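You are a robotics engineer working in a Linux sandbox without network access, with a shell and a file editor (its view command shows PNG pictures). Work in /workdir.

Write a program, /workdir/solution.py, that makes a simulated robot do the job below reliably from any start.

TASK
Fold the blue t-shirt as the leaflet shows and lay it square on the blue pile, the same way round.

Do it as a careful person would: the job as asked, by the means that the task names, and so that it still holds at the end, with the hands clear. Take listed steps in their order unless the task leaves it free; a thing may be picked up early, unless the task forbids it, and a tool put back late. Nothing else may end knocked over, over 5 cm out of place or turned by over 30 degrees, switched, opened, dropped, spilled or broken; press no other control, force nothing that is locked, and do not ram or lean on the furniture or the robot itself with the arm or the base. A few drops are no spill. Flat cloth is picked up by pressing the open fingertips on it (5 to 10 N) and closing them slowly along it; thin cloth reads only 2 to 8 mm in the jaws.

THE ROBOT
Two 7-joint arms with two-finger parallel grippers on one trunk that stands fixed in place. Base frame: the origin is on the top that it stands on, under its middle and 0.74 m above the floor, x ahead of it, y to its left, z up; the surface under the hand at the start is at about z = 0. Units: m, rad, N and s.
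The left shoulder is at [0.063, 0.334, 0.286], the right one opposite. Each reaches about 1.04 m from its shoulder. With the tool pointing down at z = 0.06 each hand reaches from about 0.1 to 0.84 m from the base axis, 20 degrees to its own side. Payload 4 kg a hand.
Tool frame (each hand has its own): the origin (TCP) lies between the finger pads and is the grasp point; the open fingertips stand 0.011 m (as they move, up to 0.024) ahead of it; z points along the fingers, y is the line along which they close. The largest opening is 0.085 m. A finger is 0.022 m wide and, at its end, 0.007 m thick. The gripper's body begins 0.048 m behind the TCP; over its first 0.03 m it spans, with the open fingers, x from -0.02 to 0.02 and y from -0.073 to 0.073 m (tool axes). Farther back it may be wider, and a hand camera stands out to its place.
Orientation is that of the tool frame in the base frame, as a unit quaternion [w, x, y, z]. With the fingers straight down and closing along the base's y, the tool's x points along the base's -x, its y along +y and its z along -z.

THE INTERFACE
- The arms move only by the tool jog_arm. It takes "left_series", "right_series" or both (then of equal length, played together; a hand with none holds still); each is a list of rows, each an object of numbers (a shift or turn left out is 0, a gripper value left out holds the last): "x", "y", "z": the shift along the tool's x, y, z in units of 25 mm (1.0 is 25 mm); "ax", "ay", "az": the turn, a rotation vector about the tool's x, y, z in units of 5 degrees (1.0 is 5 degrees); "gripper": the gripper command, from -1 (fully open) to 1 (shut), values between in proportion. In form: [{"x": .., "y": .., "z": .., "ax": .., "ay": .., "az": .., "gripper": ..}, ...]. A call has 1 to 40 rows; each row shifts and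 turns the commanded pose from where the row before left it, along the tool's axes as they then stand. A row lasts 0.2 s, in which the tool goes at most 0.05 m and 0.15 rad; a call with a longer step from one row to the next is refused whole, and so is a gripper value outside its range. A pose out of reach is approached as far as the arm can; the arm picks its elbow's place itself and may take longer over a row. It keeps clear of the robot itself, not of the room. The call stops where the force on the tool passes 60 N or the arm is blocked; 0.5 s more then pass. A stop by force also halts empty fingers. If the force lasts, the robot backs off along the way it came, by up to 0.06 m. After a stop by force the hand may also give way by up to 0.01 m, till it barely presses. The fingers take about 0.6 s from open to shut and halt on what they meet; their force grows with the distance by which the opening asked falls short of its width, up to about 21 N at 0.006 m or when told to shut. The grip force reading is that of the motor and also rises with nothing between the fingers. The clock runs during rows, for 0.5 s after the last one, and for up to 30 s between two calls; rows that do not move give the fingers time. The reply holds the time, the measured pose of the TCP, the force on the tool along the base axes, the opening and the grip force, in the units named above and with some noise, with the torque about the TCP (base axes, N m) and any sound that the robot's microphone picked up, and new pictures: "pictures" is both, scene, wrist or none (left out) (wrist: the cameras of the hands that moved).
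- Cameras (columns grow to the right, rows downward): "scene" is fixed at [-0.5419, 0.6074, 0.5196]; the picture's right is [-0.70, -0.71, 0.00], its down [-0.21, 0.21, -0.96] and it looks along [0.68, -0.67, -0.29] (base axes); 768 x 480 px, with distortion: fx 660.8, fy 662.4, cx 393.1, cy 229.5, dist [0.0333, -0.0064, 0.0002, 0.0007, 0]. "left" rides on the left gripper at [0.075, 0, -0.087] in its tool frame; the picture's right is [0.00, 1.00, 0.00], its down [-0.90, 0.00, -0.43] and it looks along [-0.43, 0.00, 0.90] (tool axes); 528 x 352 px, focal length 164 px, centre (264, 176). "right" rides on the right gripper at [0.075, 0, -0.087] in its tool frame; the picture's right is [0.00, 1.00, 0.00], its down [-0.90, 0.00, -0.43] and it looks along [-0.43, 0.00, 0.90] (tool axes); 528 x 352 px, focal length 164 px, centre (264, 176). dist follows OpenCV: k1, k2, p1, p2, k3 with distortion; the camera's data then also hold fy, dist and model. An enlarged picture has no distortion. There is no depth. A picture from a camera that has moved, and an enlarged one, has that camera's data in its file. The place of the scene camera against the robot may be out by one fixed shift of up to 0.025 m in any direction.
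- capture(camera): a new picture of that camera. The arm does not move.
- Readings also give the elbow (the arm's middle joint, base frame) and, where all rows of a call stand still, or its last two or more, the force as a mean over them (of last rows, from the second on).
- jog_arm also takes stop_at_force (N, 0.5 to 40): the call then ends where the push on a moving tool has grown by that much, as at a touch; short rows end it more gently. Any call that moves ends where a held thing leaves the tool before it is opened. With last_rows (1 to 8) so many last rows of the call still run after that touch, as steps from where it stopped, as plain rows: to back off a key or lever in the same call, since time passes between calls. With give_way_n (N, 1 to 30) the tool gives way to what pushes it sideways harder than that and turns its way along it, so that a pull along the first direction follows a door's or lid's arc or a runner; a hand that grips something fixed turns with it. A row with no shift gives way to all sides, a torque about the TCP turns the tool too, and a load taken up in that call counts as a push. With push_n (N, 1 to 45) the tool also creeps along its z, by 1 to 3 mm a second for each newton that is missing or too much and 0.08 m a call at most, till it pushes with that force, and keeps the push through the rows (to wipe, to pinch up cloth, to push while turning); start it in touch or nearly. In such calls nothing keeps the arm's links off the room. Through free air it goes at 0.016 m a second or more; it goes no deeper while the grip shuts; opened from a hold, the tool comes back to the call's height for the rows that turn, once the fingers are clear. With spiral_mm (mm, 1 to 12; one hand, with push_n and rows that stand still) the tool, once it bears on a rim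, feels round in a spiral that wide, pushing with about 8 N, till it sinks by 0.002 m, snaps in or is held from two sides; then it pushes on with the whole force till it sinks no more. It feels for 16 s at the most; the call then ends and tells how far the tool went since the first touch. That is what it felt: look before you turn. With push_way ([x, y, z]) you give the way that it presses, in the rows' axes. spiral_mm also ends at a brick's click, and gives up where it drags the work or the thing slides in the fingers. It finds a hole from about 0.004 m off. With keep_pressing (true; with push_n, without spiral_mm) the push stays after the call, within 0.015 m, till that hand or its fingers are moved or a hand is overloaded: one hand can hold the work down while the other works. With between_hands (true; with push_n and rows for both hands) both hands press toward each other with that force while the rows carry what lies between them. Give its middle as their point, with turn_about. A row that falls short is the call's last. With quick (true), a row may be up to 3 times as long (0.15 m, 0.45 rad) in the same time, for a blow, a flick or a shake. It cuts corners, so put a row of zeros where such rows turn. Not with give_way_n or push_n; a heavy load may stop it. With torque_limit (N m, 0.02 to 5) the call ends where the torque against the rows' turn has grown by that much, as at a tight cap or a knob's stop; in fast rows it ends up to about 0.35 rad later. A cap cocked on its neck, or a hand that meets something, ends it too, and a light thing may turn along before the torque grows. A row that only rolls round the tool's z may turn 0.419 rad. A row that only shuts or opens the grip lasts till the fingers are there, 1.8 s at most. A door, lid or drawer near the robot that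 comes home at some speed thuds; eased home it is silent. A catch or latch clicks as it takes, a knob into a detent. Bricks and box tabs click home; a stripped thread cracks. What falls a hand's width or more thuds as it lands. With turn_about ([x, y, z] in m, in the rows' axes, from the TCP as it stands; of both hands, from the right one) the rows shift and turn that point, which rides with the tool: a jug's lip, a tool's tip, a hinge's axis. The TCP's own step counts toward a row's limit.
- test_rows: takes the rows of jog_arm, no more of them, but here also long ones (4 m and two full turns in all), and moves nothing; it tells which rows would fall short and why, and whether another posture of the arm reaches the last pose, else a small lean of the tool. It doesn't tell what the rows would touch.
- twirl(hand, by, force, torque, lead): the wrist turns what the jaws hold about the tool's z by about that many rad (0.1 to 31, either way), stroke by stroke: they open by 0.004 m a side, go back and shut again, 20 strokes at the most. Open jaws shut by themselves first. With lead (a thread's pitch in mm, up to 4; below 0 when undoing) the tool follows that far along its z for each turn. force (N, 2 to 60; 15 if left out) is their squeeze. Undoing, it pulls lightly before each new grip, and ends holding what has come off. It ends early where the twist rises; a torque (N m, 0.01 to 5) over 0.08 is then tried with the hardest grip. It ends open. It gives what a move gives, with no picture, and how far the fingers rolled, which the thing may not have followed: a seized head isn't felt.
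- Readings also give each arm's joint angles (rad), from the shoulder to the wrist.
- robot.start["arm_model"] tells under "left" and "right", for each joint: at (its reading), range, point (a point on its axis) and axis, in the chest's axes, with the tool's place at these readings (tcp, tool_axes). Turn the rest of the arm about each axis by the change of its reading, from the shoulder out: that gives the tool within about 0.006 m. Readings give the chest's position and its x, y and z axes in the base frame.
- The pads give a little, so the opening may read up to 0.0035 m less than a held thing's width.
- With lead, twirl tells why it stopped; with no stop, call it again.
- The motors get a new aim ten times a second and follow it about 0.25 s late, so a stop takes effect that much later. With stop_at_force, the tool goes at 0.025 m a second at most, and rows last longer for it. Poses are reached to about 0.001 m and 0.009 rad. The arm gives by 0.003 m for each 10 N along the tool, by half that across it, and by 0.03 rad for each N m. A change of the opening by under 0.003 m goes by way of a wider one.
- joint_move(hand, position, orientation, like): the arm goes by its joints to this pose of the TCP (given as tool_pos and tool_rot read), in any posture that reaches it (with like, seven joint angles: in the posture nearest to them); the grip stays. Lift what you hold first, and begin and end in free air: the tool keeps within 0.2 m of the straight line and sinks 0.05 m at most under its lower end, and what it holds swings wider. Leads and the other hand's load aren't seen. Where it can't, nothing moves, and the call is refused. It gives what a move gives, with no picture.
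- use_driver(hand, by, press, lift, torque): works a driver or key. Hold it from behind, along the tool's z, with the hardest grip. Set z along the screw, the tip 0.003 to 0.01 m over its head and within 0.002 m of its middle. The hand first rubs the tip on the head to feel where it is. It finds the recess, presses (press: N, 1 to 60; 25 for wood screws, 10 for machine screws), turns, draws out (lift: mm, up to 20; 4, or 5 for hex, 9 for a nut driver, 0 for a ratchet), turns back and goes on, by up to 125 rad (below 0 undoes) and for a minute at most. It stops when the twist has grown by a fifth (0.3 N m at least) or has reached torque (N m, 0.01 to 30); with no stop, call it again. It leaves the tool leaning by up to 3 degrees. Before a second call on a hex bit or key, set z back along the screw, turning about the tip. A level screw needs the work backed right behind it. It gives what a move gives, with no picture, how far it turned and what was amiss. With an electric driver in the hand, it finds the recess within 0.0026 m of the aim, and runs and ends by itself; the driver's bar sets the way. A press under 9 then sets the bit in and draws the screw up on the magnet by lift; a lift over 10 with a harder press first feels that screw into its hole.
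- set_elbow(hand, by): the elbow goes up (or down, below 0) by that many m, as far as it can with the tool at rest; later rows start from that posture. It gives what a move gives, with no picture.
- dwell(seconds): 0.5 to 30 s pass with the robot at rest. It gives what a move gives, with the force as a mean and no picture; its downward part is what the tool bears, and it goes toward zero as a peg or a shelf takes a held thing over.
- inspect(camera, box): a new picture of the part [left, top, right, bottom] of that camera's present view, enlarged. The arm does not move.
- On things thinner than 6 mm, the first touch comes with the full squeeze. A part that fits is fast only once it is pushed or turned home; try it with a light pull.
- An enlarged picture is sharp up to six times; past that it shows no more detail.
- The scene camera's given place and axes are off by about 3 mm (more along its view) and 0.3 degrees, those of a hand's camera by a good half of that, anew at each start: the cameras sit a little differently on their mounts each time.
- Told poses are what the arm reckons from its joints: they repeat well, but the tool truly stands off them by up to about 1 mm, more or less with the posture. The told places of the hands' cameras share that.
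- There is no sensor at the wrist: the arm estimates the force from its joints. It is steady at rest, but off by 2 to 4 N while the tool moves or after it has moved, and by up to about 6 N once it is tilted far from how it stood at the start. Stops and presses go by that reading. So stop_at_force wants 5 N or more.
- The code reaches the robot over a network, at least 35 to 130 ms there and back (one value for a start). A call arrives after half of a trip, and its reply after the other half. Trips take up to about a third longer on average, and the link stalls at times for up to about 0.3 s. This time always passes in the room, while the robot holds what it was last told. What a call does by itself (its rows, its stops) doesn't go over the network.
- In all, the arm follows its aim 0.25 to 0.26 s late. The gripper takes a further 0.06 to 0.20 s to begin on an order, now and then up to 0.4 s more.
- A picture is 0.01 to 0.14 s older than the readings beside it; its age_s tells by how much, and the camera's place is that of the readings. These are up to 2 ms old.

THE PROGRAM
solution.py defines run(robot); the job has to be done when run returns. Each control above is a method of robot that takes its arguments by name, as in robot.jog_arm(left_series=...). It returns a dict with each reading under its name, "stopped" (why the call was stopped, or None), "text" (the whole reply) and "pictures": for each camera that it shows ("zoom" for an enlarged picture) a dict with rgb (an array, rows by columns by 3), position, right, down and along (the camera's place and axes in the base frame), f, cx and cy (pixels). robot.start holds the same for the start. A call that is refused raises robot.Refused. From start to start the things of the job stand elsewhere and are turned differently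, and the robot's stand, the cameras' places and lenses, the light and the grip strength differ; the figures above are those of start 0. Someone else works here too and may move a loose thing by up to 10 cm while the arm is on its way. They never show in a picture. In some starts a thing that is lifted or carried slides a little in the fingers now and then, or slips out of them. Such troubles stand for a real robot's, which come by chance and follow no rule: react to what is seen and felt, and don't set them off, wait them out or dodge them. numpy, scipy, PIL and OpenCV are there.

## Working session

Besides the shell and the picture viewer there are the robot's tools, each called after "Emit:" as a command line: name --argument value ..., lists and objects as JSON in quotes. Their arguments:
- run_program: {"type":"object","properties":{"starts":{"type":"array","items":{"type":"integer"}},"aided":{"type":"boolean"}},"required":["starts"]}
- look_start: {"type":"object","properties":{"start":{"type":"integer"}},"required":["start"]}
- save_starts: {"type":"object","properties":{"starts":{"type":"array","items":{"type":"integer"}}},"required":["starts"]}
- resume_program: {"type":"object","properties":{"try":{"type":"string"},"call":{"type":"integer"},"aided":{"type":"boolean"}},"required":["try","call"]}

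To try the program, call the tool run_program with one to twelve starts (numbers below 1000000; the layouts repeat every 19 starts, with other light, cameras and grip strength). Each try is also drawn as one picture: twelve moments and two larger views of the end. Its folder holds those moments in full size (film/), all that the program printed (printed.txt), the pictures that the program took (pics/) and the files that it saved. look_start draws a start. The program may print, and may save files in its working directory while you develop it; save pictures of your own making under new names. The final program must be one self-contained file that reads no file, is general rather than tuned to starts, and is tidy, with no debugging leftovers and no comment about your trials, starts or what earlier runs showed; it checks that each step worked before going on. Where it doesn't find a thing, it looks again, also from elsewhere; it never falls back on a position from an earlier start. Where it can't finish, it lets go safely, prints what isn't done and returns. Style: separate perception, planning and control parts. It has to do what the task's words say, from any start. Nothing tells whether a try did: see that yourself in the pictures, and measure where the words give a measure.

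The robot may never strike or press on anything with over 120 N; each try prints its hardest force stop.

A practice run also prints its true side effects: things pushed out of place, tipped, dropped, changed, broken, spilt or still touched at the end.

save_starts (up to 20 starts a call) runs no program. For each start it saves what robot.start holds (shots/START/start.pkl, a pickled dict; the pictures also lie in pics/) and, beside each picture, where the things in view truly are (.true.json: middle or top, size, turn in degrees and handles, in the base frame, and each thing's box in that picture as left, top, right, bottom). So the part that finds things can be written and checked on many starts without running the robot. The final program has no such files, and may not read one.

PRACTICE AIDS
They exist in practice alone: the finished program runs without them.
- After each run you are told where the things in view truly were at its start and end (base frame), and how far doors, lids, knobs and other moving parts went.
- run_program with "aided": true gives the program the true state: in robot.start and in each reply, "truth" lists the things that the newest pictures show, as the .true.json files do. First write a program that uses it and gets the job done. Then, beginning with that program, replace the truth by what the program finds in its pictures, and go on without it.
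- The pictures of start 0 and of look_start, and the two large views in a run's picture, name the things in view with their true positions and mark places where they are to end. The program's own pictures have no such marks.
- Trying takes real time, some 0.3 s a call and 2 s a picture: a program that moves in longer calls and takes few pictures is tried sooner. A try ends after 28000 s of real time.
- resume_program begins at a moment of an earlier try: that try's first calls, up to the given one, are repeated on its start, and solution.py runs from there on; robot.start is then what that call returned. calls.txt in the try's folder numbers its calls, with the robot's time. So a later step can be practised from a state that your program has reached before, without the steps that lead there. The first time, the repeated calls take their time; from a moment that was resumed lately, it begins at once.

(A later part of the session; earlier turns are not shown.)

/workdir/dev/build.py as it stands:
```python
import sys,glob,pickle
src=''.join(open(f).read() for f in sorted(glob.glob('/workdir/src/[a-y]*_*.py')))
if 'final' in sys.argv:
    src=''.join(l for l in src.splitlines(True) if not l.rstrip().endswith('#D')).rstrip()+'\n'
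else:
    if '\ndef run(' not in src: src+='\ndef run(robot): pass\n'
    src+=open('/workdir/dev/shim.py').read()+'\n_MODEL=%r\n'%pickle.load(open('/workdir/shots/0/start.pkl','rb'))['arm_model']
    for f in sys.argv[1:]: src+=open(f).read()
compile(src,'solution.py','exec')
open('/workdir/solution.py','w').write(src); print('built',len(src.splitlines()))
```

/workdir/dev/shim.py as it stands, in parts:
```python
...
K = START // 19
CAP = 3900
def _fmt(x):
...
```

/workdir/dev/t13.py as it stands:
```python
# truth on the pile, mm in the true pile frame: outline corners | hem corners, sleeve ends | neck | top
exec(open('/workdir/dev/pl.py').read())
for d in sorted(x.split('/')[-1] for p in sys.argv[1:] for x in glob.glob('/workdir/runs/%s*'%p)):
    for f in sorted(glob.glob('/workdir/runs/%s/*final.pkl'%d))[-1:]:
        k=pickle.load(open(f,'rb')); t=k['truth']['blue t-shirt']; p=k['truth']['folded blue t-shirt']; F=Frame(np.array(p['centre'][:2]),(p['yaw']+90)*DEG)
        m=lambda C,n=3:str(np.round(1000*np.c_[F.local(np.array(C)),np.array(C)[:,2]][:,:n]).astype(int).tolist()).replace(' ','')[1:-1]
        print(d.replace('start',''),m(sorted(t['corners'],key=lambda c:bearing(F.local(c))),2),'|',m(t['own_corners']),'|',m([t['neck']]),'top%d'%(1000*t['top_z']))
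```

```bash
cd /workdir && cat src/e_control.py
```

```text
# ======================================================================================================================
# Control
# ======================================================================================================================

WIDEST = .085
ROW_TIME, ROW_SHIFT, ROW_TURN = .2, .025, 5 * DEG


class Trouble(Exception):
    """A step did not work as it should."""


class Missed(Trouble):
    """The hands did not get hold of the cloth, which lies as it was."""


def tip_ahead(gap):
    """How far the fingertips stand ahead of the TCP; they swing back on their links as they open."""
    return TIP - .05715 * (.9947 - math.sqrt(1 - (gap / .1143 - .103) ** 2))


class Body:
    """The robot's arms, fingers and cameras."""

    def __init__(self, robot):
        self.robot, self.reading = robot, robot.start
        self.arms = {hand: Arm(robot.start['arm_model'][hand], robot.start['chest position'], robot.start['chest axes'])
                     for hand in HANDS}
        self.room = Room()
        self.planner = Planner(self.arms, self.room)
        self.aims = {hand: self.pose(hand) for hand in HANDS}
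        self.gaps = {hand: self.gap(hand) for hand in HANDS}
        self.mounts = {hand: self.mount(hand, robot.start['pictures'][hand]) for hand in HANDS}

    def pose(self, hand):
        quaternion = np.roll(self.reading[hand + '_tool_rot'], -1)
        return np.array(self.reading[hand + '_tool_pos']), Rotation.from_quat(quaternion).as_matrix()

    def gap(self, hand):
        return self.reading[hand + '_finger_gap']

    def postures(self):
        return {hand: np.array(self.reading[hand + '_joint angles']) for hand in HANDS}

    def picture(self, hand, box=None):
        reply = self.robot.capture(camera=hand) if box is None else self.robot.inspect(camera=hand, box=box)
        return next(iter(reply['pictures'].values()))

    def close_up(self, hand, point, reach):
        """An enlarged picture of what lies within about `reach` of a point."""
        mount, (position, rotation) = self.mounts[hand], self.pose(hand)
        camera = dict(mount, **{name: rotation @ mount[name] for name in ('right', 'down', 'along')},
                      position=position + rotation @ mount['position'])
        pixels = project(camera, point + reach * raised(heading(np.arange(12) * 30 * DEG), 0.))
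        whole = np.array(mount['rgb'].shape[1::-1])
        size = whole * min((np.ptp(pixels, axis=0) / whole).max(), 1)
        corner = np.clip((pixels.min(0) + pixels.max(0) - size) / 2, 0, whole - size)
        return self.picture(hand, np.r_[corner, corner + size].astype(int).tolist())

    def mount(self, hand, picture):
        """A picture's camera data in the axes of its hand."""
        position, rotation = self.pose(hand)
        return dict(picture, **{name: picture[name] @ rotation for name in ('right', 'down', 'along')},
                    position=(picture['position'] - position) @ rotation)

    def play(self, paths, speed=.15, gaps=None):
        """Moves the hands together through lists of poses; on the way their fingers go to `gaps`.

        Tells how many of the poses are behind them: they halt early where one falls short or loses its hold.
        """
        rows = {hand: [] for hand in paths}
        for poses in zip(*paths.values()):
            legs = [(position - self.aims[hand][0], Rotation.from_matrix(self.aims[hand][1].T @ rotation).as_rotvec())
                    for hand, (position, rotation) in zip(paths, poses)]
            count = max(math.ceil(max(length(shift) / (speed * ROW_TIME), length(spin) / .14, 1)) for shift, spin in legs)
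            for hand, pose, (shift, spin) in zip(paths, poses, legs):
                for k in range(count):
                    axes = self.aims[hand][1] @ turn(spin * k / count)
                    row = np.r_[shift @ axes / ROW_SHIFT, spin / ROW_TURN] / count
                    rows[hand].append(dict(zip(('x', 'y', 'z', 'ax', 'ay', 'az'), row.tolist())))
                self.aims[hand] = pose
        for hand, gap in (gaps or {}).items():
            for row, opening in zip(rows[hand], np.linspace(self.gaps[hand], gap, len(rows[hand]) + 1)[1:]):
                row['gripper'] = float(np.clip(1 - 2 * opening / WIDEST, -1, 1))
            self.gaps[hand] = gap
        for first in range(0, max(map(len, rows.values())), 40):
            self.reading = self.robot.jog_arm(**{hand + '_series': rows[hand][first:first + 40] for hand in rows})
            stopped = self.reading['stopped']
            if stopped or 'out of reach' in self.reading['text']:
                self.aims.update({hand: self.pose(hand) for hand in rows})
                if stopped and 'left the tool' not in stopped:
                    raise Trouble(stopped)
                return 1 + int(np.argmin(sum(length([position for position, _ in path] - self.aims[hand][0])
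                                             for hand, path in paths.items())))
        return max(map(len, paths.values()))

    def set_fingers(self, gaps):
        self.play({hand: [self.aims[hand]] for hand in gaps}, gaps=gaps)

    def joint_move(self, hand, posture):
        """Tells whether the robot took the arm to this posture."""
        position, rotation = self.arms[hand].pose(posture)
        try:
            self.reading = self.robot.joint_move(hand=hand, position=position.tolist(), like=posture.tolist(),
                                                 orientation=np.roll(Rotation.from_matrix(rotation).as_quat(), 1).tolist())
        except self.robot.Refused:
            return False
        self.aims[hand] = self.pose(hand)
        if self.reading['stopped']:
            raise Trouble(self.reading['stopped'])
        return True

    def swing(self, hand, posture):
        """Takes an arm to a posture by its joints. Where the robot will not do that so near to itself, the arm is jogged."""
        way = np.linspace(self.postures()[hand], posture, 17)[1:]
        while len(way):
            counts = {math.ceil(share * len(way)) for share in (1, .75, .5)}
            done = next((count for count in sorted(counts, reverse=True) if self.joint_move(hand, way[count - 1])), 0)
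            if not done:
                done, path = 4, {hand: [self.arms[hand].pose(q) for q in way[:4]]}
                if not self.planner.is_free(self.postures(), path):
                    raise Trouble(f'the {hand} arm has no free way')
                self.play(path)
            way = way[done:]

    def route(self, goals):
        postures, resting, random = self.postures(), self.reaching(REST), np.random.default_rng(0)
        for hand, arm in self.arms.items():
            if (length(arm.spheres(goals[hand]) - arm.spheres(postures[hand])) - STRAY).max() < .01:
                goals = dict(goals, **{hand: postures[hand]})
        for count in (60, 100, 200, 300, 300):
            maps = [Roadmap(self.arms[hand], self.room, np.array([postures[hand], goals[hand], resting[hand]]), count, random)
                    for hand in HANDS]
            if route := find_route(maps):
                return route
        raise Trouble('the arms have no free way')

    def travel(self, goals):
        """Takes the empty hands to postures, one arm at a time."""
        route = self.route(goals)
        log('travel', [hand[0] for hand, _ in route])  #D
        for hand, posture in route:
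            if np.abs(posture - self.postures()[hand]).max() > .01:
                self.swing(hand, posture)

    def reaching(self, poses):
        return {hand: self.arms[hand].posture(position[None], rotation[None], np.zeros(1))[0]
                for hand, (position, rotation) in poses.items()}

    def rest(self):
        self.travel(self.reaching(REST))
        if min(self.gaps.values()) < .08:
            self.set_fingers(dict.fromkeys(HANDS, WIDEST))


class Handler:
    """Plays planned strokes."""

    def __init__(self, body):
        self.body, self.planner = body, body.planner
        self.misses = 0

    def perform(self, plan, cloth=None):
        """Plays a plan. If a hand loses the cloth or an arm strays on the way, the cloth is put back where it came from."""
        if not plan or not plan.safe:
            raise Trouble('the arms have no room for the next move')
        log('PLAN', type(plan.stroke).__name__, 'cost %.1f strain %.2f' % (plan.cost, plan.strain), plan.mode, plan.settings, [[round(math.degrees(math.acos(-plan.poses[h][i][1][2, 2]))) for i in (1, len(plan.poses[h]) // 2, -2)] for h in HANDS])  #D
        self.take_hold(plan, cloth)
        stroke, at, last = plan.stroke, 1, len(plan.poses['left']) - 3
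        if stroke.widest:
            at = self.follow(plan, at, Lay.RISE + Lay.CARRY, True)
            if self.holds(plan):
                stroke.span = self.feel_span(plan)
                plan = self.planner.plan(stroke, plan)
        at = self.follow(plan, at, last, True)
        keep('held', pics=[self.body.picture(hand) for hand in plan.pinches])  #D
        if at < last:
            trouble = Trouble('an arm has strayed from its way' if self.holds(plan) else 'the cloth has slipped from the fingers')
            self.release(plan, self.follow(plan, at, 1), 0)
            raise trouble
        self.release(plan, last, last + 2)

    def take_hold(self, plan, cloth):
        """Pinches as planned, after a last look from close by at the edges of `cloth`. After a miss it presses harder."""
        body = self.body
        shifts = dict.fromkeys(plan.pinches, 0.)

        def pose(hand, back=0., shut=0.):
            pinch, (position, rotation) = plan.pinches[hand], plan.poses[hand][1]
            gap = pinch.gap - shut
            offset = raised((shifts[hand] - gap / 2) * pinch.inward, tip_ahead(gap) - TIP - .001 * min(self.misses, 2))
            return position + offset - back * rotation[:, 2], rotation

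        body.travel({hand: plan.postures[hand][0] for hand in HANDS})
        body.play({hand: [pose(hand, .055)] for hand in shifts}, gaps={hand: pinch.gap for hand, pinch in plan.pinches.items()})
        for hand, pinch in plan.pinches.items():
            keep('hover', pic=body.picture(hand), point=pinch.held, inward=pinch.inward, gap=pinch.gap)  #D
            shifts[hand] = edge_shift(body.picture(hand), cloth, pinch.edge, pinch.inward) if cloth else 0.
            if shifts[hand] is None:
                raise Missed('the shirt has moved')
        body.play({hand: [pose(hand, back) for back in (.03, .012, .004, 0)] for hand in shifts}, .2)
        sweeps = {hand: pinch.gap - .007 for hand, pinch in plan.pinches.items()}
        shares = np.linspace(0, 1, int(min(sweeps.values()) / .0034) + 1)[1:]
        body.play({hand: [pose(hand, 0., share * sweeps[hand]) for share in shares] for hand in shifts},
                  gaps=dict.fromkeys(shifts, .007))
        body.set_fingers(dict.fromkeys(shifts, 0.))
        self.misses = self.misses + 1 if min(map(body.gap, shifts)) < .0013 else 0
        if self.misses:
            raise Missed('a pinch came up empty')

    def holds(self, plan):
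        return min(map(self.body.gap, plan.pinches)) > .0007

    def follow(self, plan, at, goal, holding=False):
        """Goes through a plan's poses in short legs, each checked from the postures that the arms have truly taken.

        Gives the number of the pose at which the hands end.
        """
        body, way = self.body, 1 if goal > at else -1
        while at != goal and (self.holds(plan) or not holding):
            paths = {hand: [plan.poses[hand][k] for k in range(at + way, goal + way, way)[:8]] for hand in plan.pinches}
            log('dev', *[np.abs(body.postures()[h] - plan.postures[h][at]).max() for h in HANDS])  #D
            if not self.planner.is_free(body.postures(), paths):
                log('REPOSTURE')  #D
                for hand in paths:
                    body.joint_move(hand, plan.postures[hand][at])
                if not self.planner.is_free(body.postures(), paths):
                    break
            at += way * body.play(paths, plan.stroke.speed)
        return at

    def feel_span(self, plan):
        """Moves the hands apart till the cloth pulls on them. Gives the span at which it is just taut."""
        body, pulls = self.body, []
        while True:
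            tips = [body.aims[hand][0] + TIP * body.aims[hand][1][:, 2] for hand in HANDS]
            span, line = length(tips[0] - tips[1]), unit(tips[0] - tips[1])
            step = min(.022, plan.stroke.widest - span)
            paths = {hand: [(body.aims[hand][0] + sign * step / 2 * line, body.aims[hand][1])]
                     for hand, sign in zip(HANDS, (1, -1))}
            if step < .003 or len(pulls) > 20 or not self.holds(plan) or not self.planner.is_free(body.postures(), paths):
                return span
            body.play(paths)
            pulls.append(np.subtract(body.reading['right_wrist_force'], body.reading['left_wrist_force']) @ line / 2)
            log('pull', span + step, pulls[-1])  #D
            if pulls[-1] > min(min(pulls), 2.) + 3.:
                return span + step - .028

    def release(self, plan, at, goal):
        self.body.set_fingers(dict.fromkeys(plan.pinches, plan.stroke.opening))
        if self.follow(plan, at, goal) != goal:
            self.let_go()

    def let_go(self):
        """Opens the fingers and draws back any hand that is down at the work."""
        body = self.body
        body.set_fingers(dict.fromkeys(HANDS, .04))
        for hand, (position, rotation) in list(body.aims.items()):
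            paths = [{hand: [(position + shift, rotation)]} for shift in (-.08 * rotation[:, 2], .08 * UP, .04 * UP)]
            paths = [path for path in paths if position[2] < .16 and self.planner.is_free(body.postures(), path)]
            if paths:
                body.play(paths[0])
```

```bash
cd /workdir && sed -i 's/^CAP = 3900/CAP = 5000/' dev/shim.py && (time python dev/fake.py 025_start53) 2>&1 | tail -8; python dev/build.py; cp -r src bak/src_032
```

```text
PLAN Drag cost 1.9 strain 0.08
ONPILE [0.003, 0.007] 10 beyond [[0.018, 0.019], [0.008, 0.005]] sun 1.144
PLAN Drag cost 1.9 strain 0.08
ONPILE [0.011, -0.002] 1 beyond [[0.012, 0.006], [-0.003, 0.014]] sun 1.25

real	1m41.315s
user	1m39.571s
sys	0m1.876s
built 1783
```

Emit:
run_program --starts '[72,73,74,75,76,79,81,84,85,86,89,90]' --aided true

```text
start 72: the program ran to its end; ended at 396 s after 149 calls; force stops 0; side effects: none; picture: runs/032_start72/film.png
truly, at the start (base frame, m): blue t-shirt middle [0.223, -0.116, 0.026], its own corners (two of the hem, then the upper outer ends) [[0.239, -0.106, 0.001], [0.173, -0.099, 0.001], [0.131, -0.094, 0.005], [0.321, -0.108, 0.001]], the middle of its top edge [0.131, -0.047, 0.001], 24% lying open; folded blue t-shirt middle [0.391, -0.494, 0.052], turned -28.0 degrees; folded blue t-shirt middle [0.397, -0.485, 0.031], turned -27.0 degrees; folded blue t-shirt middle [0.389, -0.486, 0.01], turned -29.0 degrees; leaflet middle [0.718, -0.286, 0.133], turned -47.0 degrees
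truly, at the end (base frame, m): blue t-shirt middle [0.386, -0.504, 0.075], its own corners (two of the hem, then the upper outer ends) [[0.374, -0.395, 0.073], [0.487, -0.447, 0.072], [0.458, -0.494, 0.071], [0.368, -0.482, 0.072]], the middle of its top edge [0.435, -0.398, 0.064], 29% lying open; folded blue t-shirt middle [0.391, -0.494, 0.052], turned -28.0 degrees; folded blue t-shirt middle [0.397, -0.485, 0.031], turned -27.0 degrees; folded blue t-shirt middle [0.389, -0.486, 0.01], turned -29.0 degrees
The shirt lies folded on the pile.

start 73: the program ran to its end; ended at 503 s after 205 calls; force stops 0; side effects: none; picture: runs/032_start73/film.png
truly, at the start (base frame, m): blue t-shirt middle [0.147, -0.173, 0.026], its own corners (two of the hem, then the upper outer ends) [[0.162, -0.162, 0.001], [0.095, -0.159, 0.001], [0.053, -0.158, 0.005], [0.244, -0.158, 0.001]], the middle of its top edge [0.05, -0.111, 0.001], 24% lying open; folded blue t-shirt middle [0.336, -0.474, 0.052], turned -39.0 degrees; folded blue t-shirt middle [0.341, -0.462, 0.031], turned -38.0 degrees; folded blue t-shirt middle [0.335, -0.465, 0.01], turned -40.0 degrees; leaflet middle [0.701, -0.332, 0.133], turned -36.0 degrees
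truly, at the end (base frame, m): blue t-shirt middle [0.329, -0.482, 0.074], its own corners (two of the hem, then the upper outer ends) [[0.33, -0.358, 0.068], [0.441, -0.436, 0.07], [0.433, -0.493, 0.076], [0.323, -0.431, 0.07]], the middle of its top edge [0.397, -0.389, 0.064], 30% lying open; folded blue t-shirt middle [0.336, -0.474, 0.052], turned -39.0 degrees; folded blue t-shirt middle [0.341, -0.462, 0.031], turned -38.0 degrees; folded blue t-shirt middle [0.335, -0.465, 0.01], turned -40.0 degrees
The shirt lies folded on the pile.

start 74: the program ran to its end; ended at 750 s after 327 calls; force stops 0; side effects: shirt is still touched; picture: runs/032_start74/film.png
truly, at the start (base frame, m): blue t-shirt middle [0.21, -0.113, 0.026], its own corners (two of the hem, then the upper outer ends) [[0.228, -0.106, 0.001], [0.164, -0.087, 0.001], [0.123, -0.075, 0.005], [0.308, -0.122, 0.001]], the middle of its top edge [0.132, -0.029, 0.001], 24% lying open; folded blue t-shirt middle [0.363, -0.46, 0.052], turned -54.0 degrees; folded blue t-shirt middle [0.377, -0.46, 0.031], turned -53.0 degrees; folded blue t-shirt middle [0.369, -0.46, 0.01], turned -56.0 degrees; leaflet middle [0.702, -0.292, 0.133], turned -41.0 degrees
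truly, at the end (base frame, m): blue t-shirt middle [0.463, -0.142, 0.328], its own corners (two of the hem, then the upper outer ends) [[0.414, 0.056, 0.186], [0.373, 0.077, 0.396], [0.477, -0.277, 0.41], [0.494, -0.261, 0.156]], the middle of its top edge [0.502, -0.316, 0.408], 26% lying open; leaflet middle [0.702, -0.292, 0.133], turned -41.0 degrees

start 75: the program ran to its end; ended at 435 s after 166 calls; force stops 0; side effects: none; picture: runs/032_start75/film.png
truly, at the start (base frame, m): blue t-shirt middle [0.223, -0.147, 0.026], its own corners (two of the hem, then the upper outer ends) [[0.242, -0.143, 0.001], [0.182, -0.113, 0.001], [0.144, -0.095, 0.005], [0.319, -0.173, 0.001]], the middle of its top edge [0.161, -0.051, 0.001], 24% lying open; folded blue t-shirt middle [0.464, -0.579, 0.052], turned -46.0 degrees; folded blue t-shirt middle [0.473, -0.572, 0.031], turned -45.0 degrees; folded blue t-shirt middle [0.466, -0.575, 0.01], turned -47.0 degrees; leaflet middle [0.682, -0.337, 0.133], turned -39.0 degrees
truly, at the end (base frame, m): blue t-shirt middle [0.3, -0.018, 0.015], its own corners (two of the hem, then the upper outer ends) [[0.197, 0.119, 0.009], [0.383, 0.157, 0.002], [0.398, -0.016, 0.001], [0.182, -0.111, 0.002]], the middle of its top edge [0.284, -0.189, 0.009], 44% lying open; leaflet middle [0.682, -0.337, 0.133], turned -39.0 degrees; folded blue t-shirt middle [0.473, -0.572, 0.031], turned -45.0 degrees; folded blue t-shirt middle [0.464, -0.579, 0.052], turned -46.0 degrees; folded blue t-shirt middle [0.466, -0.575, 0.01], turned -47.0 degrees
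Not finished (the shirt is not folded): stopped in row 3 (left hand): the arm was blocked; the commanded pose is now the measured one.

start 76: the program ran to its end; ended at 639 s after 266 calls; force stops 0; side effects: none; picture: runs/032_start76/film.png
truly, at the start (base frame, m): blue t-shirt middle [0.209, -0.053, 0.026], its own corners (two of the hem, then the upper outer ends) [[0.226, -0.061, 0.001], [0.197, -0.001, 0.001], [0.179, 0.037, 0.005], [0.268, -0.132, 0.001]], the middle of its top edge [0.219, 0.062, 0.001], 24% lying open; leaflet middle [0.479, -0.477, 0.133], turned -89.0 degrees; folded blue t-shirt middle [0.135, -0.567, 0.052], turned -64.0 degrees; folded blue t-shirt middle [0.145, -0.568, 0.031], turned -63.0 degrees; folded blue t-shirt middle [0.138, -0.566, 0.01], turned -66.0 degrees
truly, at the end (base frame, m): blue t-shirt middle [0.124, -0.576, 0.075], its own corners (two of the hem, then the upper outer ends) [[0.17, -0.473, 0.066], [0.252, -0.606, 0.071], [0.207, -0.619, 0.072], [0.108, -0.53, 0.083]], the middle of its top edge [0.232, -0.522, 0.064], 30% lying open; folded blue t-shirt middle [0.13, -0.571, 0.052], turned -65.0 degrees; folded blue t-shirt middle [0.141, -0.572, 0.031], turned -64.0 degrees; folded blue t-shirt middle [0.136, -0.567, 0.01], turned -66.0 degrees; leaflet middle [0.479, -0.477, 0.133], turned -89.0 degrees
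The shirt lies folded on the pile.

start 79: the program ran to its end; ended at 736 s after 318 calls; force stops 0; side effects: shirt is still touched; picture: runs/032_start79/film.png
truly, at the start (base frame, m): blue t-shirt middle [0.137, -0.124, 0.026], its own corners (two of the hem, then the upper outer ends) [[0.153, -0.133, 0.001], [0.128, -0.071, 0.001], [0.111, -0.033, 0.005], [0.192, -0.206, 0.001]], the middle of its top edge [0.153, -0.01, 0.001], 24% lying open; leaflet middle [0.447, -0.425, 0.133], turned -97.0 degrees
truly, at the end (base frame, m): blue t-shirt middle [0.203, -0.582, 0.06], its own corners (two of the hem, then the upper outer ends) [[0.254, -0.537, 0.001], [0.235, -0.652, 0.001], [0.204, -0.628, 0.026], [0.196, -0.557, 0.021]], the middle of its top edge [0.301, -0.58, 0.002], 18% lying open; folded blue t-shirt middle [0.061, -0.564, 0.052], turned -99.0 degrees; folded blue t-shirt middle [0.071, -0.574, 0.031], turned -98.0 degrees; folded blue t-shirt middle [0.065, -0.568, 0.01], turned -101.0 degrees; leaflet middle [0.448, -0.426, 0.133], turned -97.0 degrees
truly, parts that move: order box lid flap turns from 90 (shut) to 0 (open) degrees: 0 at the start, 0 to 0 on the way, 0 at the end

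start 81: the program ran to its end; ended at 888 s after 354 calls; force stops 0; side effects: shirt is still touched; picture: runs/032_start81/film.png
truly, at the start (base frame, m): blue t-shirt middle [0.215, -0.159, 0.026], its own corners (two of the hem, then the upper outer ends) [[0.23, -0.148, 0.001], [0.164, -0.141, 0.001], [0.122, -0.138, 0.005], [0.313, -0.149, 0.001]], the middle of its top edge [0.122, -0.091, 0.001], 24% lying open; folded blue t-shirt middle [0.399, -0.437, 0.052], turned -44.0 degrees; folded blue t-shirt middle [0.408, -0.428, 0.031], turned -43.0 degrees; folded blue t-shirt middle [0.4, -0.431, 0.01], turned -45.0 degrees; leaflet middle [0.679, -0.307, 0.133], turned -35.0 degrees
truly, at the end (base frame, m): blue t-shirt middle [0.287, 0.012, 0.007], its own corners (two of the hem, then the upper outer ends) [[0.339, -0.204, 0.004], [0.172, -0.191, 0.012], [0.132, 0.142, 0.03], [0.513, 0.081, 0.007]], the middle of its top edge [0.307, 0.189, 0.009], 81% lying open
solution.py:480: RuntimeWarning: invalid value encountered in scalar divide
  log('hover agree', (was & now).sum() / was.sum(), (~was & ~now).sum() / (~was).sum(), met.min() if len(met) else None)  #D

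start 84: the program ran to its end; ended at 617 s after 217 calls; force stops 0; side effects: shirt is still touched; picture: runs/032_start84/film.png
truly, at the start (base frame, m): blue t-shirt middle [0.236, -0.145, 0.026], its own corners (two of the hem, then the upper outer ends) [[0.254, -0.14, 0.001], [0.192, -0.115, 0.001], [0.153, -0.1, 0.005], [0.333, -0.164, 0.001]], the middle of its top edge [0.166, -0.054, 0.001], 24% lying open; folded blue t-shirt middle [0.511, -0.522, 0.052], turned -33.0 degrees; folded blue t-shirt middle [0.516, -0.51, 0.031], turned -32.0 degrees; folded blue t-shirt middle [0.508, -0.511, 0.01], turned -35.0 degrees; leaflet middle [0.583, -0.173, 0.133], turned -47.0 degrees
truly, at the end (base frame, m): blue t-shirt middle [0.185, -0.274, 0.22], its own corners (two of the hem, then the upper outer ends) [[0.04, -0.245, 0.446], [0.331, -0.291, 0.433], [0.348, -0.337, 0.081], [0.018, -0.212, 0.095]], the middle of its top edge [0.188, -0.283, 0.02], 13% lying open

start 85: the program ran to its end; ended at 585 s after 223 calls; force stops 0; side effects: shirt is still touched; picture: runs/032_start85/film.png
truly, at the start (base frame, m): blue t-shirt middle [0.121, -0.162, 0.026], its own corners (two of the hem, then the upper outer ends) [[0.137, -0.152, 0.001], [0.071, -0.144, 0.001], [0.029, -0.139, 0.005], [0.22, -0.154, 0.001]], the middle of its top edge [0.029, -0.092, 0.001], 24% lying open; folded blue t-shirt middle [0.455, -0.523, 0.052], turned -60.0 degrees; folded blue t-shirt middle [0.467, -0.524, 0.031], turned -58.0 degrees; folded blue t-shirt middle [0.458, -0.521, 0.01], turned -61.0 degrees; leaflet middle [0.597, -0.17, 0.133], turned -36.0 degrees
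truly, at the end (base frame, m): blue t-shirt middle [0.274, -0.19, 0.01], its own corners (two of the hem, then the upper outer ends) [[0.351, -0.225, 0.002], [0.365, -0.149, 0.014], [0.049, -0.237, 0.025], [0.39, 0.015, 0.002]], the middle of its top edge [0.145, -0.082, 0.002], 58% lying open; leaflet middle [0.597, -0.17, 0.133], turned -36.0 degrees; folded blue t-shirt middle [0.458, -0.521, 0.01], turned -61.0 degrees; folded blue t-shirt middle [0.467, -0.524, 0.031], turned -58.0 degrees; folded blue t-shirt middle [0.455, -0.523, 0.052], turned -60.0 degrees

start 86: the program ran to its end; ended at 430 s after 148 calls; force stops 0; side effects: none; picture: runs/032_start86/film.png
truly, at the start (base frame, m): blue t-shirt middle [0.145, -0.066, 0.026], its own corners (two of the hem, then the upper outer ends) [[0.164, -0.065, 0.001], [0.11, -0.026, 0.001], [0.075, -0.002, 0.005], [0.235, -0.106, 0.001]], the middle of its top edge [0.098, 0.039, 0.001], 24% lying open; leaflet middle [0.422, -0.421, 0.133], turned -74.0 degrees; folded blue t-shirt middle [0.079, -0.586, 0.052], turned -108.0 degrees; folded blue t-shirt middle [0.087, -0.594, 0.031], turned -107.0 degrees; folded blue t-shirt middle [0.083, -0.585, 0.01], turned -109.0 degrees
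truly, at the end (base frame, m): blue t-shirt middle [0.312, 0.093, 0.005], its own corners (two of the hem, then the upper outer ends) [[0.226, 0.355, 0.003], [0.529, 0.266, 0.012], [0.356, -0.02, 0.013], [0.121, 0.069, 0.001]], the middle of its top edge [0.263, -0.093, 0.002], 90% lying open; leaflet middle [0.422, -0.421, 0.133], turned -74.0 degrees
Not finished (the shirt is not folded): the arms have no free way.

start 89: the program ran to its end; ended at 510 s after 215 calls; force stops 0; side effects: none; picture: runs/032_start89/film.png
truly, at the start (base frame, m): blue t-shirt middle [0.18, -0.106, 0.026], its own corners (two of the hem, then the upper outer ends) [[0.196, -0.097, 0.001], [0.13, -0.087, 0.001], [0.088, -0.081, 0.005], [0.278, -0.101, 0.001]], the middle of its top edge [0.09, -0.034, 0.001], 24% lying open; folded blue t-shirt middle [0.452, -0.47, 0.052], turned -33.0 degrees; folded blue t-shirt middle [0.457, -0.458, 0.031], turned -32.0 degrees; folded blue t-shirt middle [0.449, -0.46, 0.01], turned -35.0 degrees; leaflet middle [0.677, -0.238, 0.133], turned -49.0 degrees
truly, at the end (base frame, m): blue t-shirt middle [0.454, -0.468, 0.07], its own corners (two of the hem, then the upper outer ends) [[0.395, -0.345, 0.036], [0.59, -0.446, 0.038], [0.558, -0.413, 0.068], [0.392, -0.417, 0.071]], the middle of its top edge [0.505, -0.366, 0.062], 34% lying open; folded blue t-shirt middle [0.452, -0.472, 0.052], turned -34.0 degrees; folded blue t-shirt middle [0.457, -0.46, 0.031], turned -33.0 degrees
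Not finished (the shirt is on the pile, but not neatly): it does not lie square.

start 90: the program ran to its end; ended at 528 s after 212 calls; force stops 0; side effects: none; picture: runs/032_start90/film.png
truly, at the start (base frame, m): blue t-shirt middle [0.206, -0.12, 0.026], its own corners (two of the hem, then the upper outer ends) [[0.223, -0.112, 0.001], [0.158, -0.097, 0.001], [0.117, -0.088, 0.005], [0.305, -0.124, 0.001]], the middle of its top edge [0.123, -0.041, 0.001], 24% lying open; folded blue t-shirt middle [0.439, -0.519, 0.052], turned -30.0 degrees; folded blue t-shirt middle [0.445, -0.509, 0.031], turned -28.0 degrees; folded blue t-shirt middle [0.436, -0.51, 0.01], turned -31.0 degrees; leaflet middle [0.613, -0.256, 0.133], turned -44.0 degrees
truly, at the end (base frame, m): blue t-shirt middle [0.433, -0.526, 0.075], its own corners (two of the hem, then the upper outer ends) [[0.387, -0.404, 0.045], [0.542, -0.466, 0.071], [0.528, -0.517, 0.081], [0.43, -0.486, 0.073]], the middle of its top edge [0.49, -0.431, 0.064], 29% lying open; folded blue t-shirt middle [0.439, -0.52, 0.052], turned -30.0 degrees; folded blue t-shirt middle [0.445, -0.509, 0.031], turned -29.0 degrees; folded blue t-shirt middle [0.436, -0.51, 0.01], turned -31.0 degrees; leaflet middle [0.613, -0.256, 0.133], turned -44.0 degrees
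The shirt lies folded on the pile.
```

```bash
cd /workdir && python dev/sum.py 032 2>&1 | cut -c1-1800
```

```text
72: #2 a034 Sh(6,.02) #6 hR3.2 He(75,.66) #10 hC0.9 F(8,.14) #14 SI[43,99] F(12,.15) #18 SI[160,-92] ST434[183,185,183,182,191] F(13,.09) #22 PA[224,206]u90 Tu(7,.06) #26 ON[-6,-1]-2b[[6,11],[8,15]] DONE END r3544
73: <@1 row 3: joint 6 at its end (1 is at the shoulder); short by 0> #2 a034 Sh(14,.12) #6 huR9.4 He(9,.18) #10 hR6.6 Sh(4,.04) #14 hC5.2 He(4,.02) #18 hC0.4 F(5,.11) #22 SI[352,96] F(15,.17) REP #26 SI[351,-94] ST440[179,183,182,178,180] F(18,.10) #30 PA[223,194]u62 Tu(5,.03) #34 ON[-9,8]3b[[15,17],[8,9]] DONE END r3962
74: #2 a034 Sh(6,.05) #6 huR10.6 He(11,.15) <MISS@52 a pinch came up empty> #9 He(9,.04) #13 hR10.1 Sh(2,.02) #17 hL12.3 He(14,.13) #21 hL1.5 Sh(2,.04) #25 huR9.7 He(32,.23) #29 hR3.0 Sh(2,.02) #33 hC5.1 He(4,.03) #37 hR1.2 F(2,.08) #41 SI[373,126] F(0,.03) #44 SI[154,105] F(12,.15) #48 SI[375,-121] F(0,.00) #51 SI[154,-94] ST432[181,186,182,163,139] <TROU@312 the sides are not folded straight> #52 a071 Sh(44,.04) <CRAS@327 dev cap> END r5032
75: #2 a034 Sh(7,.02) #6 huR8.5 He(5,.04) #10 hR1.4 Sh(3,.05) <MISS@77 a pinch came up empty> #13 Sh(3,.02) <MISS@98 a pinch came up empty> #16 Sh(2,.02) #20 hC5.0 He(19,.41) <@145 row 1: the arm would meet the robot's body; short by 0.021 m> <@146 row 1: the arm would meet the robot's body; short by 0.04 m > <@147 row 1: the arm would meet the robot's body; short by 0.044 m> <@148 row 1: the arm would meet the robot's body; short by 0.042 m> <@149 row 1: the arm would meet the robot's body; short by 0.04 m > <@150 row 1: the arm would meet the robot's body; short by 0.043 m> <@151 row 1: the arm would meet the robot's body; short by 0.042 m> <@152 row 1: the arm would meet the robot's body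; short by 0.041 m> REP <@153 slip> <TROU@153 commanded pose is now the measured one> #23 a063 Sh(7,.06) <@162 the left forearm leant on something, up to 22 N> <@162 stopped in row 3 (left hand): the arm was blocked; the commanded pose is now the meas> <TROU@162 commanded pose is now the measured one> <@164 the left forearm leant on something, up to 31 N> <@164 stopped in row 3 (left hand): the arm was blocked; the commanded pose is now the meas> <FAIL@164 commanded pose is now the measured one> <@165 the left forearm leant on something, up to 7 N> <@166 the left forearm leant on something, up to 31 N> <@166 stopped in row 3 (left hand): the arm was blocked; the commanded pose is now the meas> END r3363
76: #2 a034 Sh(3,.02) #6 huR8.6 He(9,.06) #10 hR5.9 Sh(2,.03) #14 hC4.9 He(5,.02) #18 hR2.2 Sh(2,.10) #22 hC5.0 He(5,.03) #26 hC0.4 F(2,.08) #30 SI[82,96] F(3,.03) #34 SI[109,-97] ST435[191,192,186,180,178] F(7,.06) #38 PA[225,196]u71 Tu(20,.08) #42 ON[-8,-4]0b[[11,12],[13,16]] DONE END r4656
79: #2 a035 Sh(5,.03) #6 hS1.8 He(25,.42) #10 hS0.6 F(8,.12) #14 SI[16,87] F(5,.05) #18 SI[78,-94] ST441[176,174,172,160,161] <TROU@111 the sides are not folded straight> #19 a072 Sh(12,.12) #23 huR7.6 He(58,.19) #27 hR5.0 Sh(2,.01) #31 hL0.6 He(7,.05) #35 hL0.3 F(2,.06) #39 SI[56,90] F(10,.09) <MISS@253 a pinch came up empty> #42 F(11,.09) #46 SI[71,-94] ST441[186,182,180,175,173] F(18,.24) #50 PA[222,202]u86 Tu(52,.14) <CRAS@318 dev cap> END r5049
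81: #2 a034 Sh(14,.07) #6 huR8.6 He(5,.05) #10 hR4.5 Sh(9,.14) #14 huR13.5 He(17,.20) #18 hR15.6 Sh(4,.09) #22 hR11.3 He(37,.10) #26 hR15.1 Sh(5,.06) <MISS@174 a pinch came up empty> #29 Sh(4,.06) <MISS@195 a pinch came up empty> #32 Sh(4,.04) <MISS@216 a pinch came up empty> <TROU@216 a pinch came up empty> REF #35 hR16.7 Sh(42,.10) #39 huR8.6 He(44,.52) #43 hR16.6 Sh(13,.30) <MISS@291 a pinch came up empty> #46 Sh(25,.46) <@309 row 1: the arm would meet the robot's body; short by 0.017 m> <@310 row 1: the arm would meet the robot's body; short by 0.023 m> <MISS@311 a pinch came up empty> #49 Sh(24,.51) <@327 row 1: the arm would meet the robot's body; short by 0.018 m> <@328 row 1: the arm would meet the robot's body; short by 0.024 m> <MISS@329 a pinch came up empty> <TROU@329 a pinch came up empty> #52 hR16.4 He(47,.20) <CRAS@353 dev cap> END r5034
84: #2 a034 Sh(12,.04) #6 huR10.7 Sh(19,.11) #10 huR7.0 He(89,.34) <@78 slip> <TROU@83 the cloth has slipped from the fingers> #14 a044 Sh(16,.12) #18 huR13.4 He(25,.30) #22 hR8.7 Sh(7,.04) #26 hC7.8 He(19,.04) #30 hC1.6 He(23,.05) <CRAS@217 dev cap> END r5009
85: #2 a034 Sh(14,.05) <@26 slip> <TROU@32 the cloth has slipped from the fingers> #6 a030 Sh(24,.07) #10 a071 Sh(20,.06) #14 a076 Sh(25,.10) #18 a078 Sh(32,.07) REF REF REF REF REF #22 a079 Sh(38,.06) REP #26 a082 Sh(44,.06) #30 a082 Sh(58,.24) <CRAS@218 dev cap> END r5042
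86: #2 a034 Sh(5,.03) REP REF REP REF REP REF <TROU@41 an arm has strayed from its way> #6 a073 Sh(10,.03) #10 hC8.6 He(6,.02) #14 hR1.1 Sh(1,.02) #18 hC5.4 He(10,.02) <TROU@135 the arms have no free way> #19 hC5.4 He(10,.02) <TROU@139 the arms have no free way> #20 hC5.5 He(10,.01) <TROU@143 the arms have no free way> <FAIL@143 FAILED the arms have no free way> END r3072
89: #2 a034 Sh(12,.03) <@18 row 4: the arm would meet the robot's body; short by 0.004 m> <@19 row 1: the arm would meet the robot's body; short by 0.006 m> <MISS@20 a pinch came up empty> #5 Sh(24,.05) REP #9 huR8.8 He(23,.17) #13 hR4.7 Sh(4,.06) #17 hC5.1 He(18,.11) #21 hR0.7 F(3,.03) #25 SI[186,97] F(5,.04) #29 SI[400,-96] ST432[181,188,189,186,189] F(9,.06) #33 PA[221,195]u78 Tu(9,.04) #37 ON[6,-26]4b[[23,15],[-2,41]] <FAIL@212 FAILED it does not lie square> END r3868
90: #2 a034 Sh(9,.06) #6 huR7.8 He(42,.47) #10 hR9.9 Sh(5,.03) REF REF REF #14 hC4.0 He(21,.03) #18 hL0.5 F(5,.16) #22 SI[120,94] F(5,.02) #26 SI[7,-98] ST432[186,188,185,180,178] F(20,.10) #30 PA[219,202]u109 Tu(9,.06) #34 ON[-2,4]0b[[7,14],[5,7]] DONE END r4088
```

```bash
cd /workdir && python dev/t13.py 032; python dev/fin.py 420 4 runs/032_*/*final.pkl; ls runs/032_*/*final.pkl
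```

```text
032_72 [-109,-92],[92,-100],[91,88],[-109,88] | [79,61,73],[87,-63,72],[31,-59,71],[0,26,72] | [105,6,64] top98
032_73 [-106,-90],[90,-98],[90,95],[-111,81] | [86,78,68],[96,-58,70],[46,-87,76],[25,37,70] | [104,6,64] top98
032_76 [-103,-93],[108,-85],[108,80],[-102,85] | [78,72,66],[96,-83,71],[50,-76,72],[-3,46,83] | [113,1,64] top100
032_89 [-91,-87],[95,-128],[93,110],[-100,96] | [73,118,36],[99,-100,38],[108,-55,68],[12,80,71] | [118,15,62] top97
032_90 [-99,-88],[91,-91],[97,90],[-108,82] | [74,103,45],[98,-62,71],[47,-76,81],[25,25,73] | [103,0,64] top99
runs/032_start72/026_final.pkl my pile [-0.004 -0.001] 1.4 [0.215 0.176] 0.059 top 0.098
runs/032_start73/034_final.pkl my pile [-0.002  0.   ] 1.1 [0.217 0.179] 0.059 top 0.098
runs/032_start76/042_final.pkl my pile [ 0.005 -0.   ] 2.0 [0.218 0.181] 0.054 top 0.1
runs/032_start89/037_final.pkl my pile [0.003 0.002] 1.5 [0.217 0.18 ] 0.056 top 0.097
runs/032_start90/034_final.pkl my pile [-0.003 -0.001] 1.4 [0.219 0.181] 0.053 top 0.099
runs/032_start72/026_final.pkl
runs/032_start73/034_final.pkl
runs/032_start76/042_final.pkl
runs/032_start89/037_final.pkl
runs/032_start90/034_final.pkl
```

View /workdir/pics/m.png

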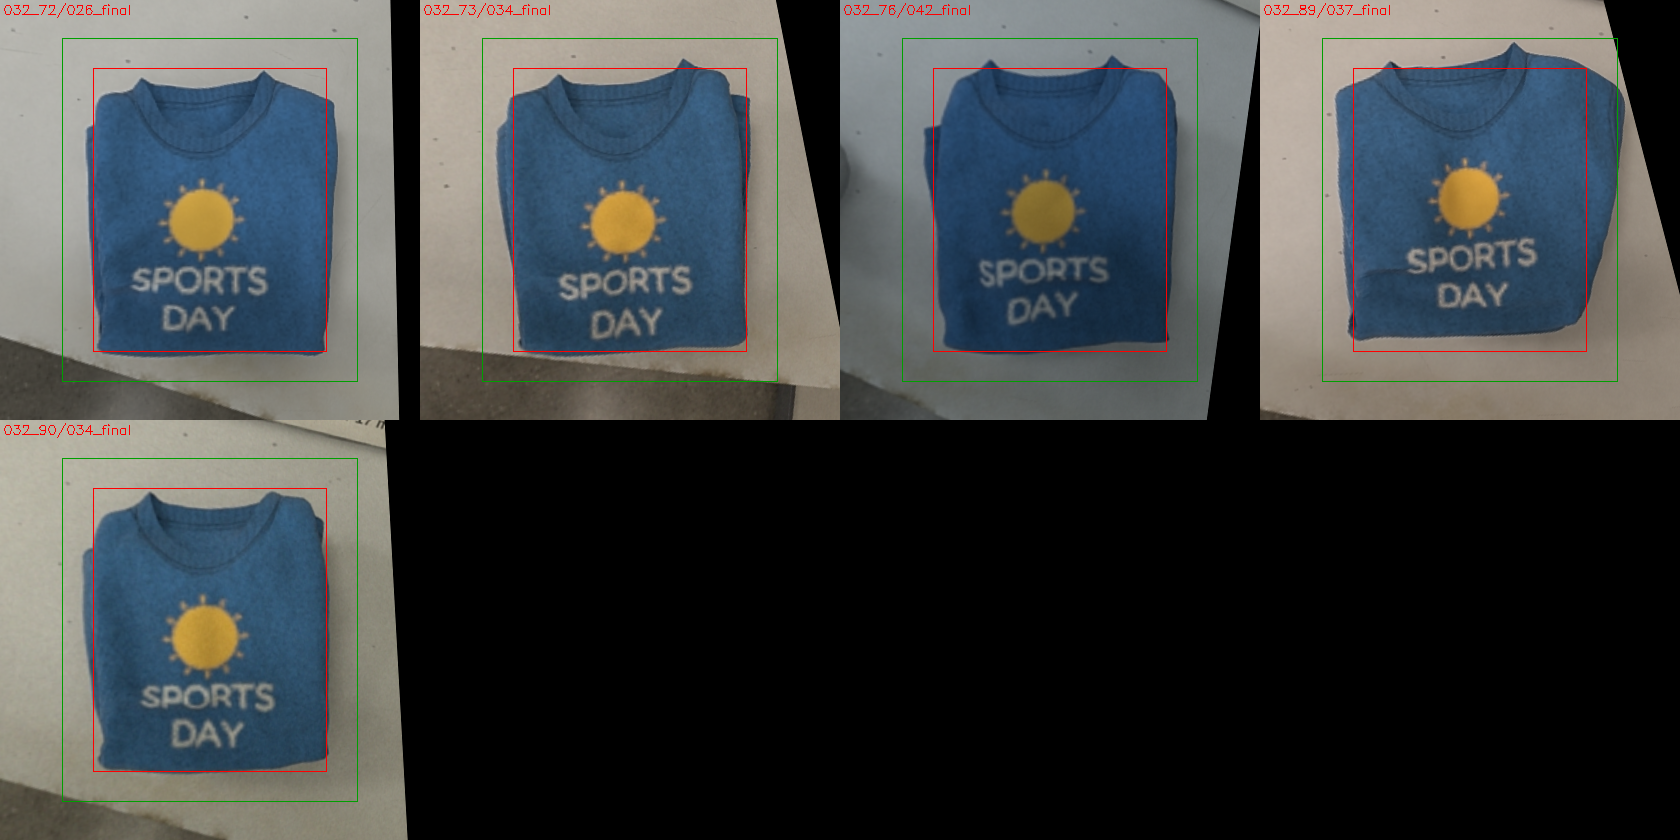

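```bash
cd /workdir && python dev/v.py -c shirt -r 0.33 -n 6 -p 300 runs/032_start81/*look.pkl runs/032_start85/*look.pkl
```

```text
(no output)
```

View /workdir/pics/m.png

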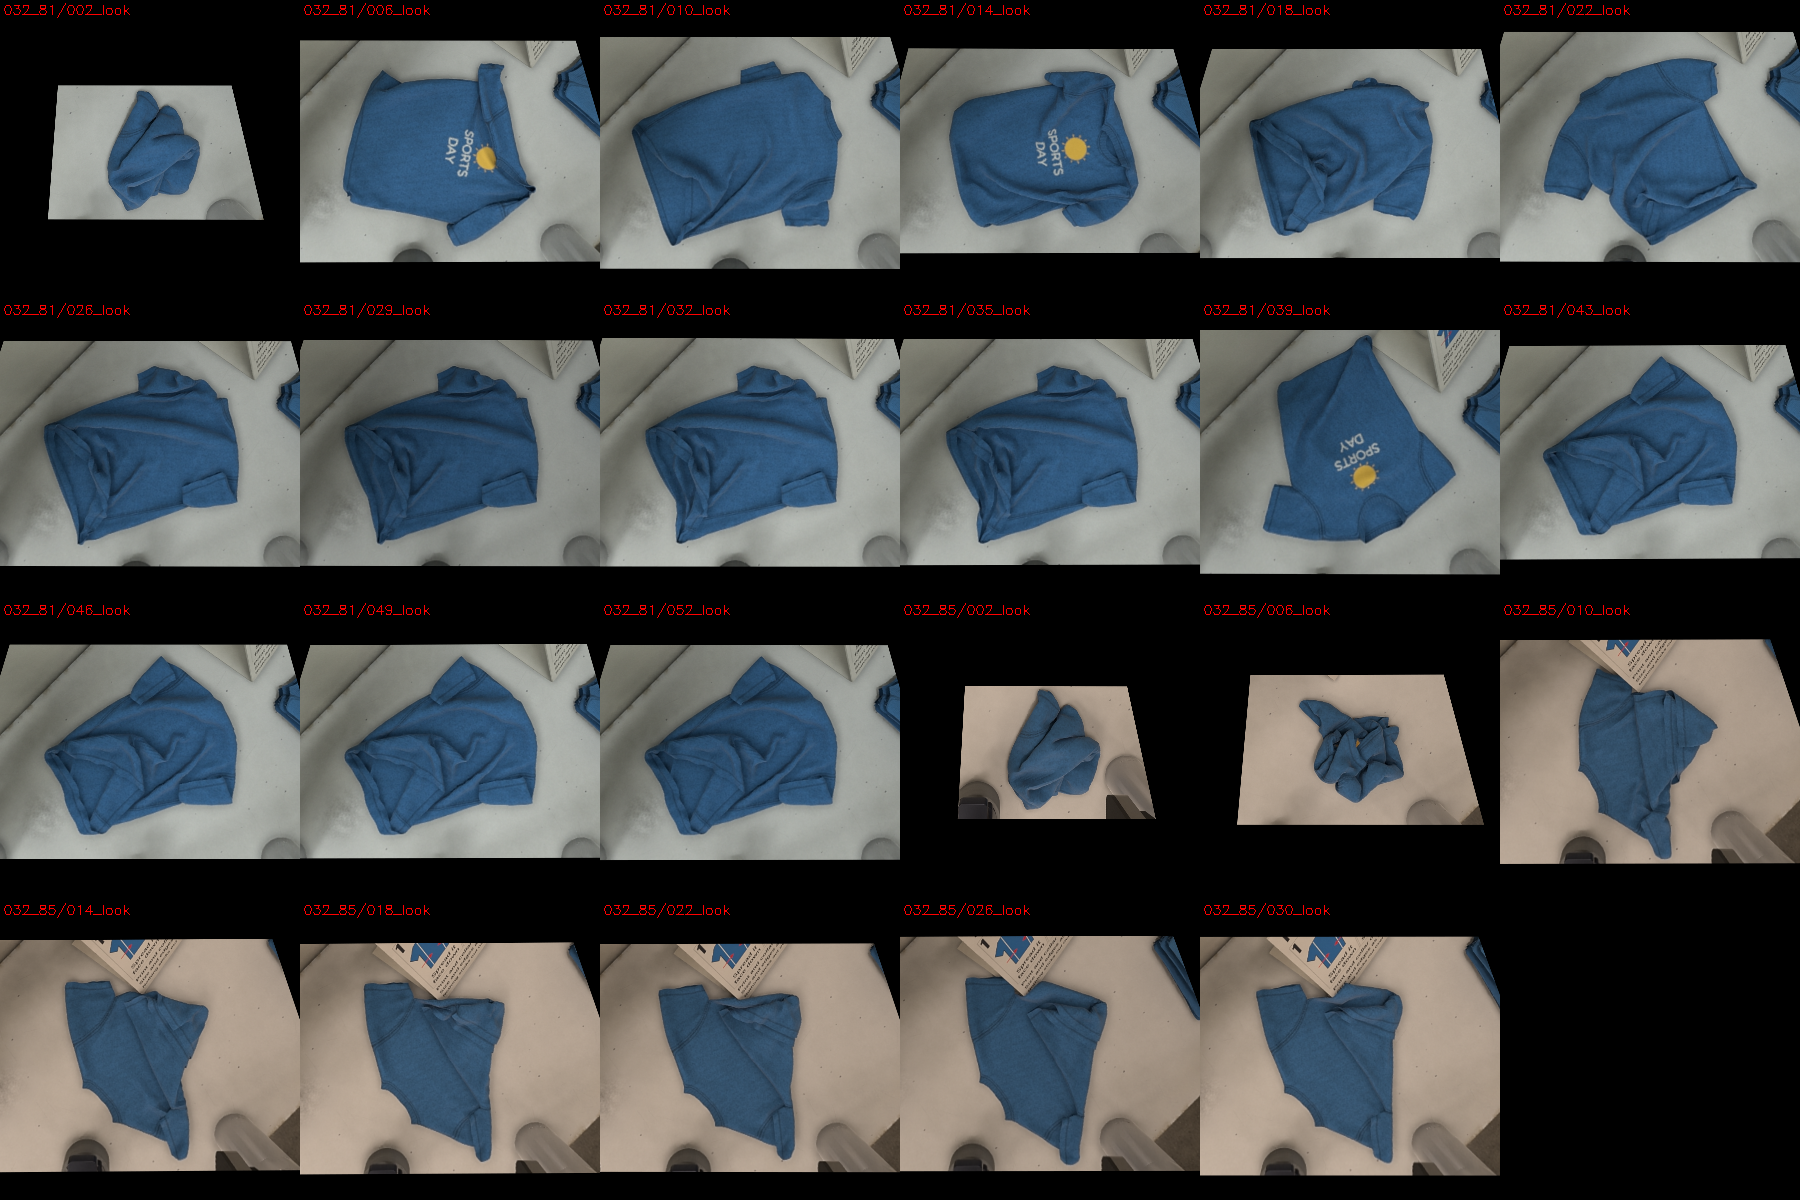

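```bash
cd /workdir && python dev/v.py -c shirt -r 0.33 -n 7 -p 270 runs/032_start74/0{06,13,17,21,25,29,33,37,41,44,48,51}*look.pkl runs/032_start75/0{06,10,20,23}*look.pkl runs/032_start84/0{06,10,14,18,22,26,30}*look.pkl runs/032_start86/0{06,10,14,18}*look.pkl
```

```text
(no output)
```

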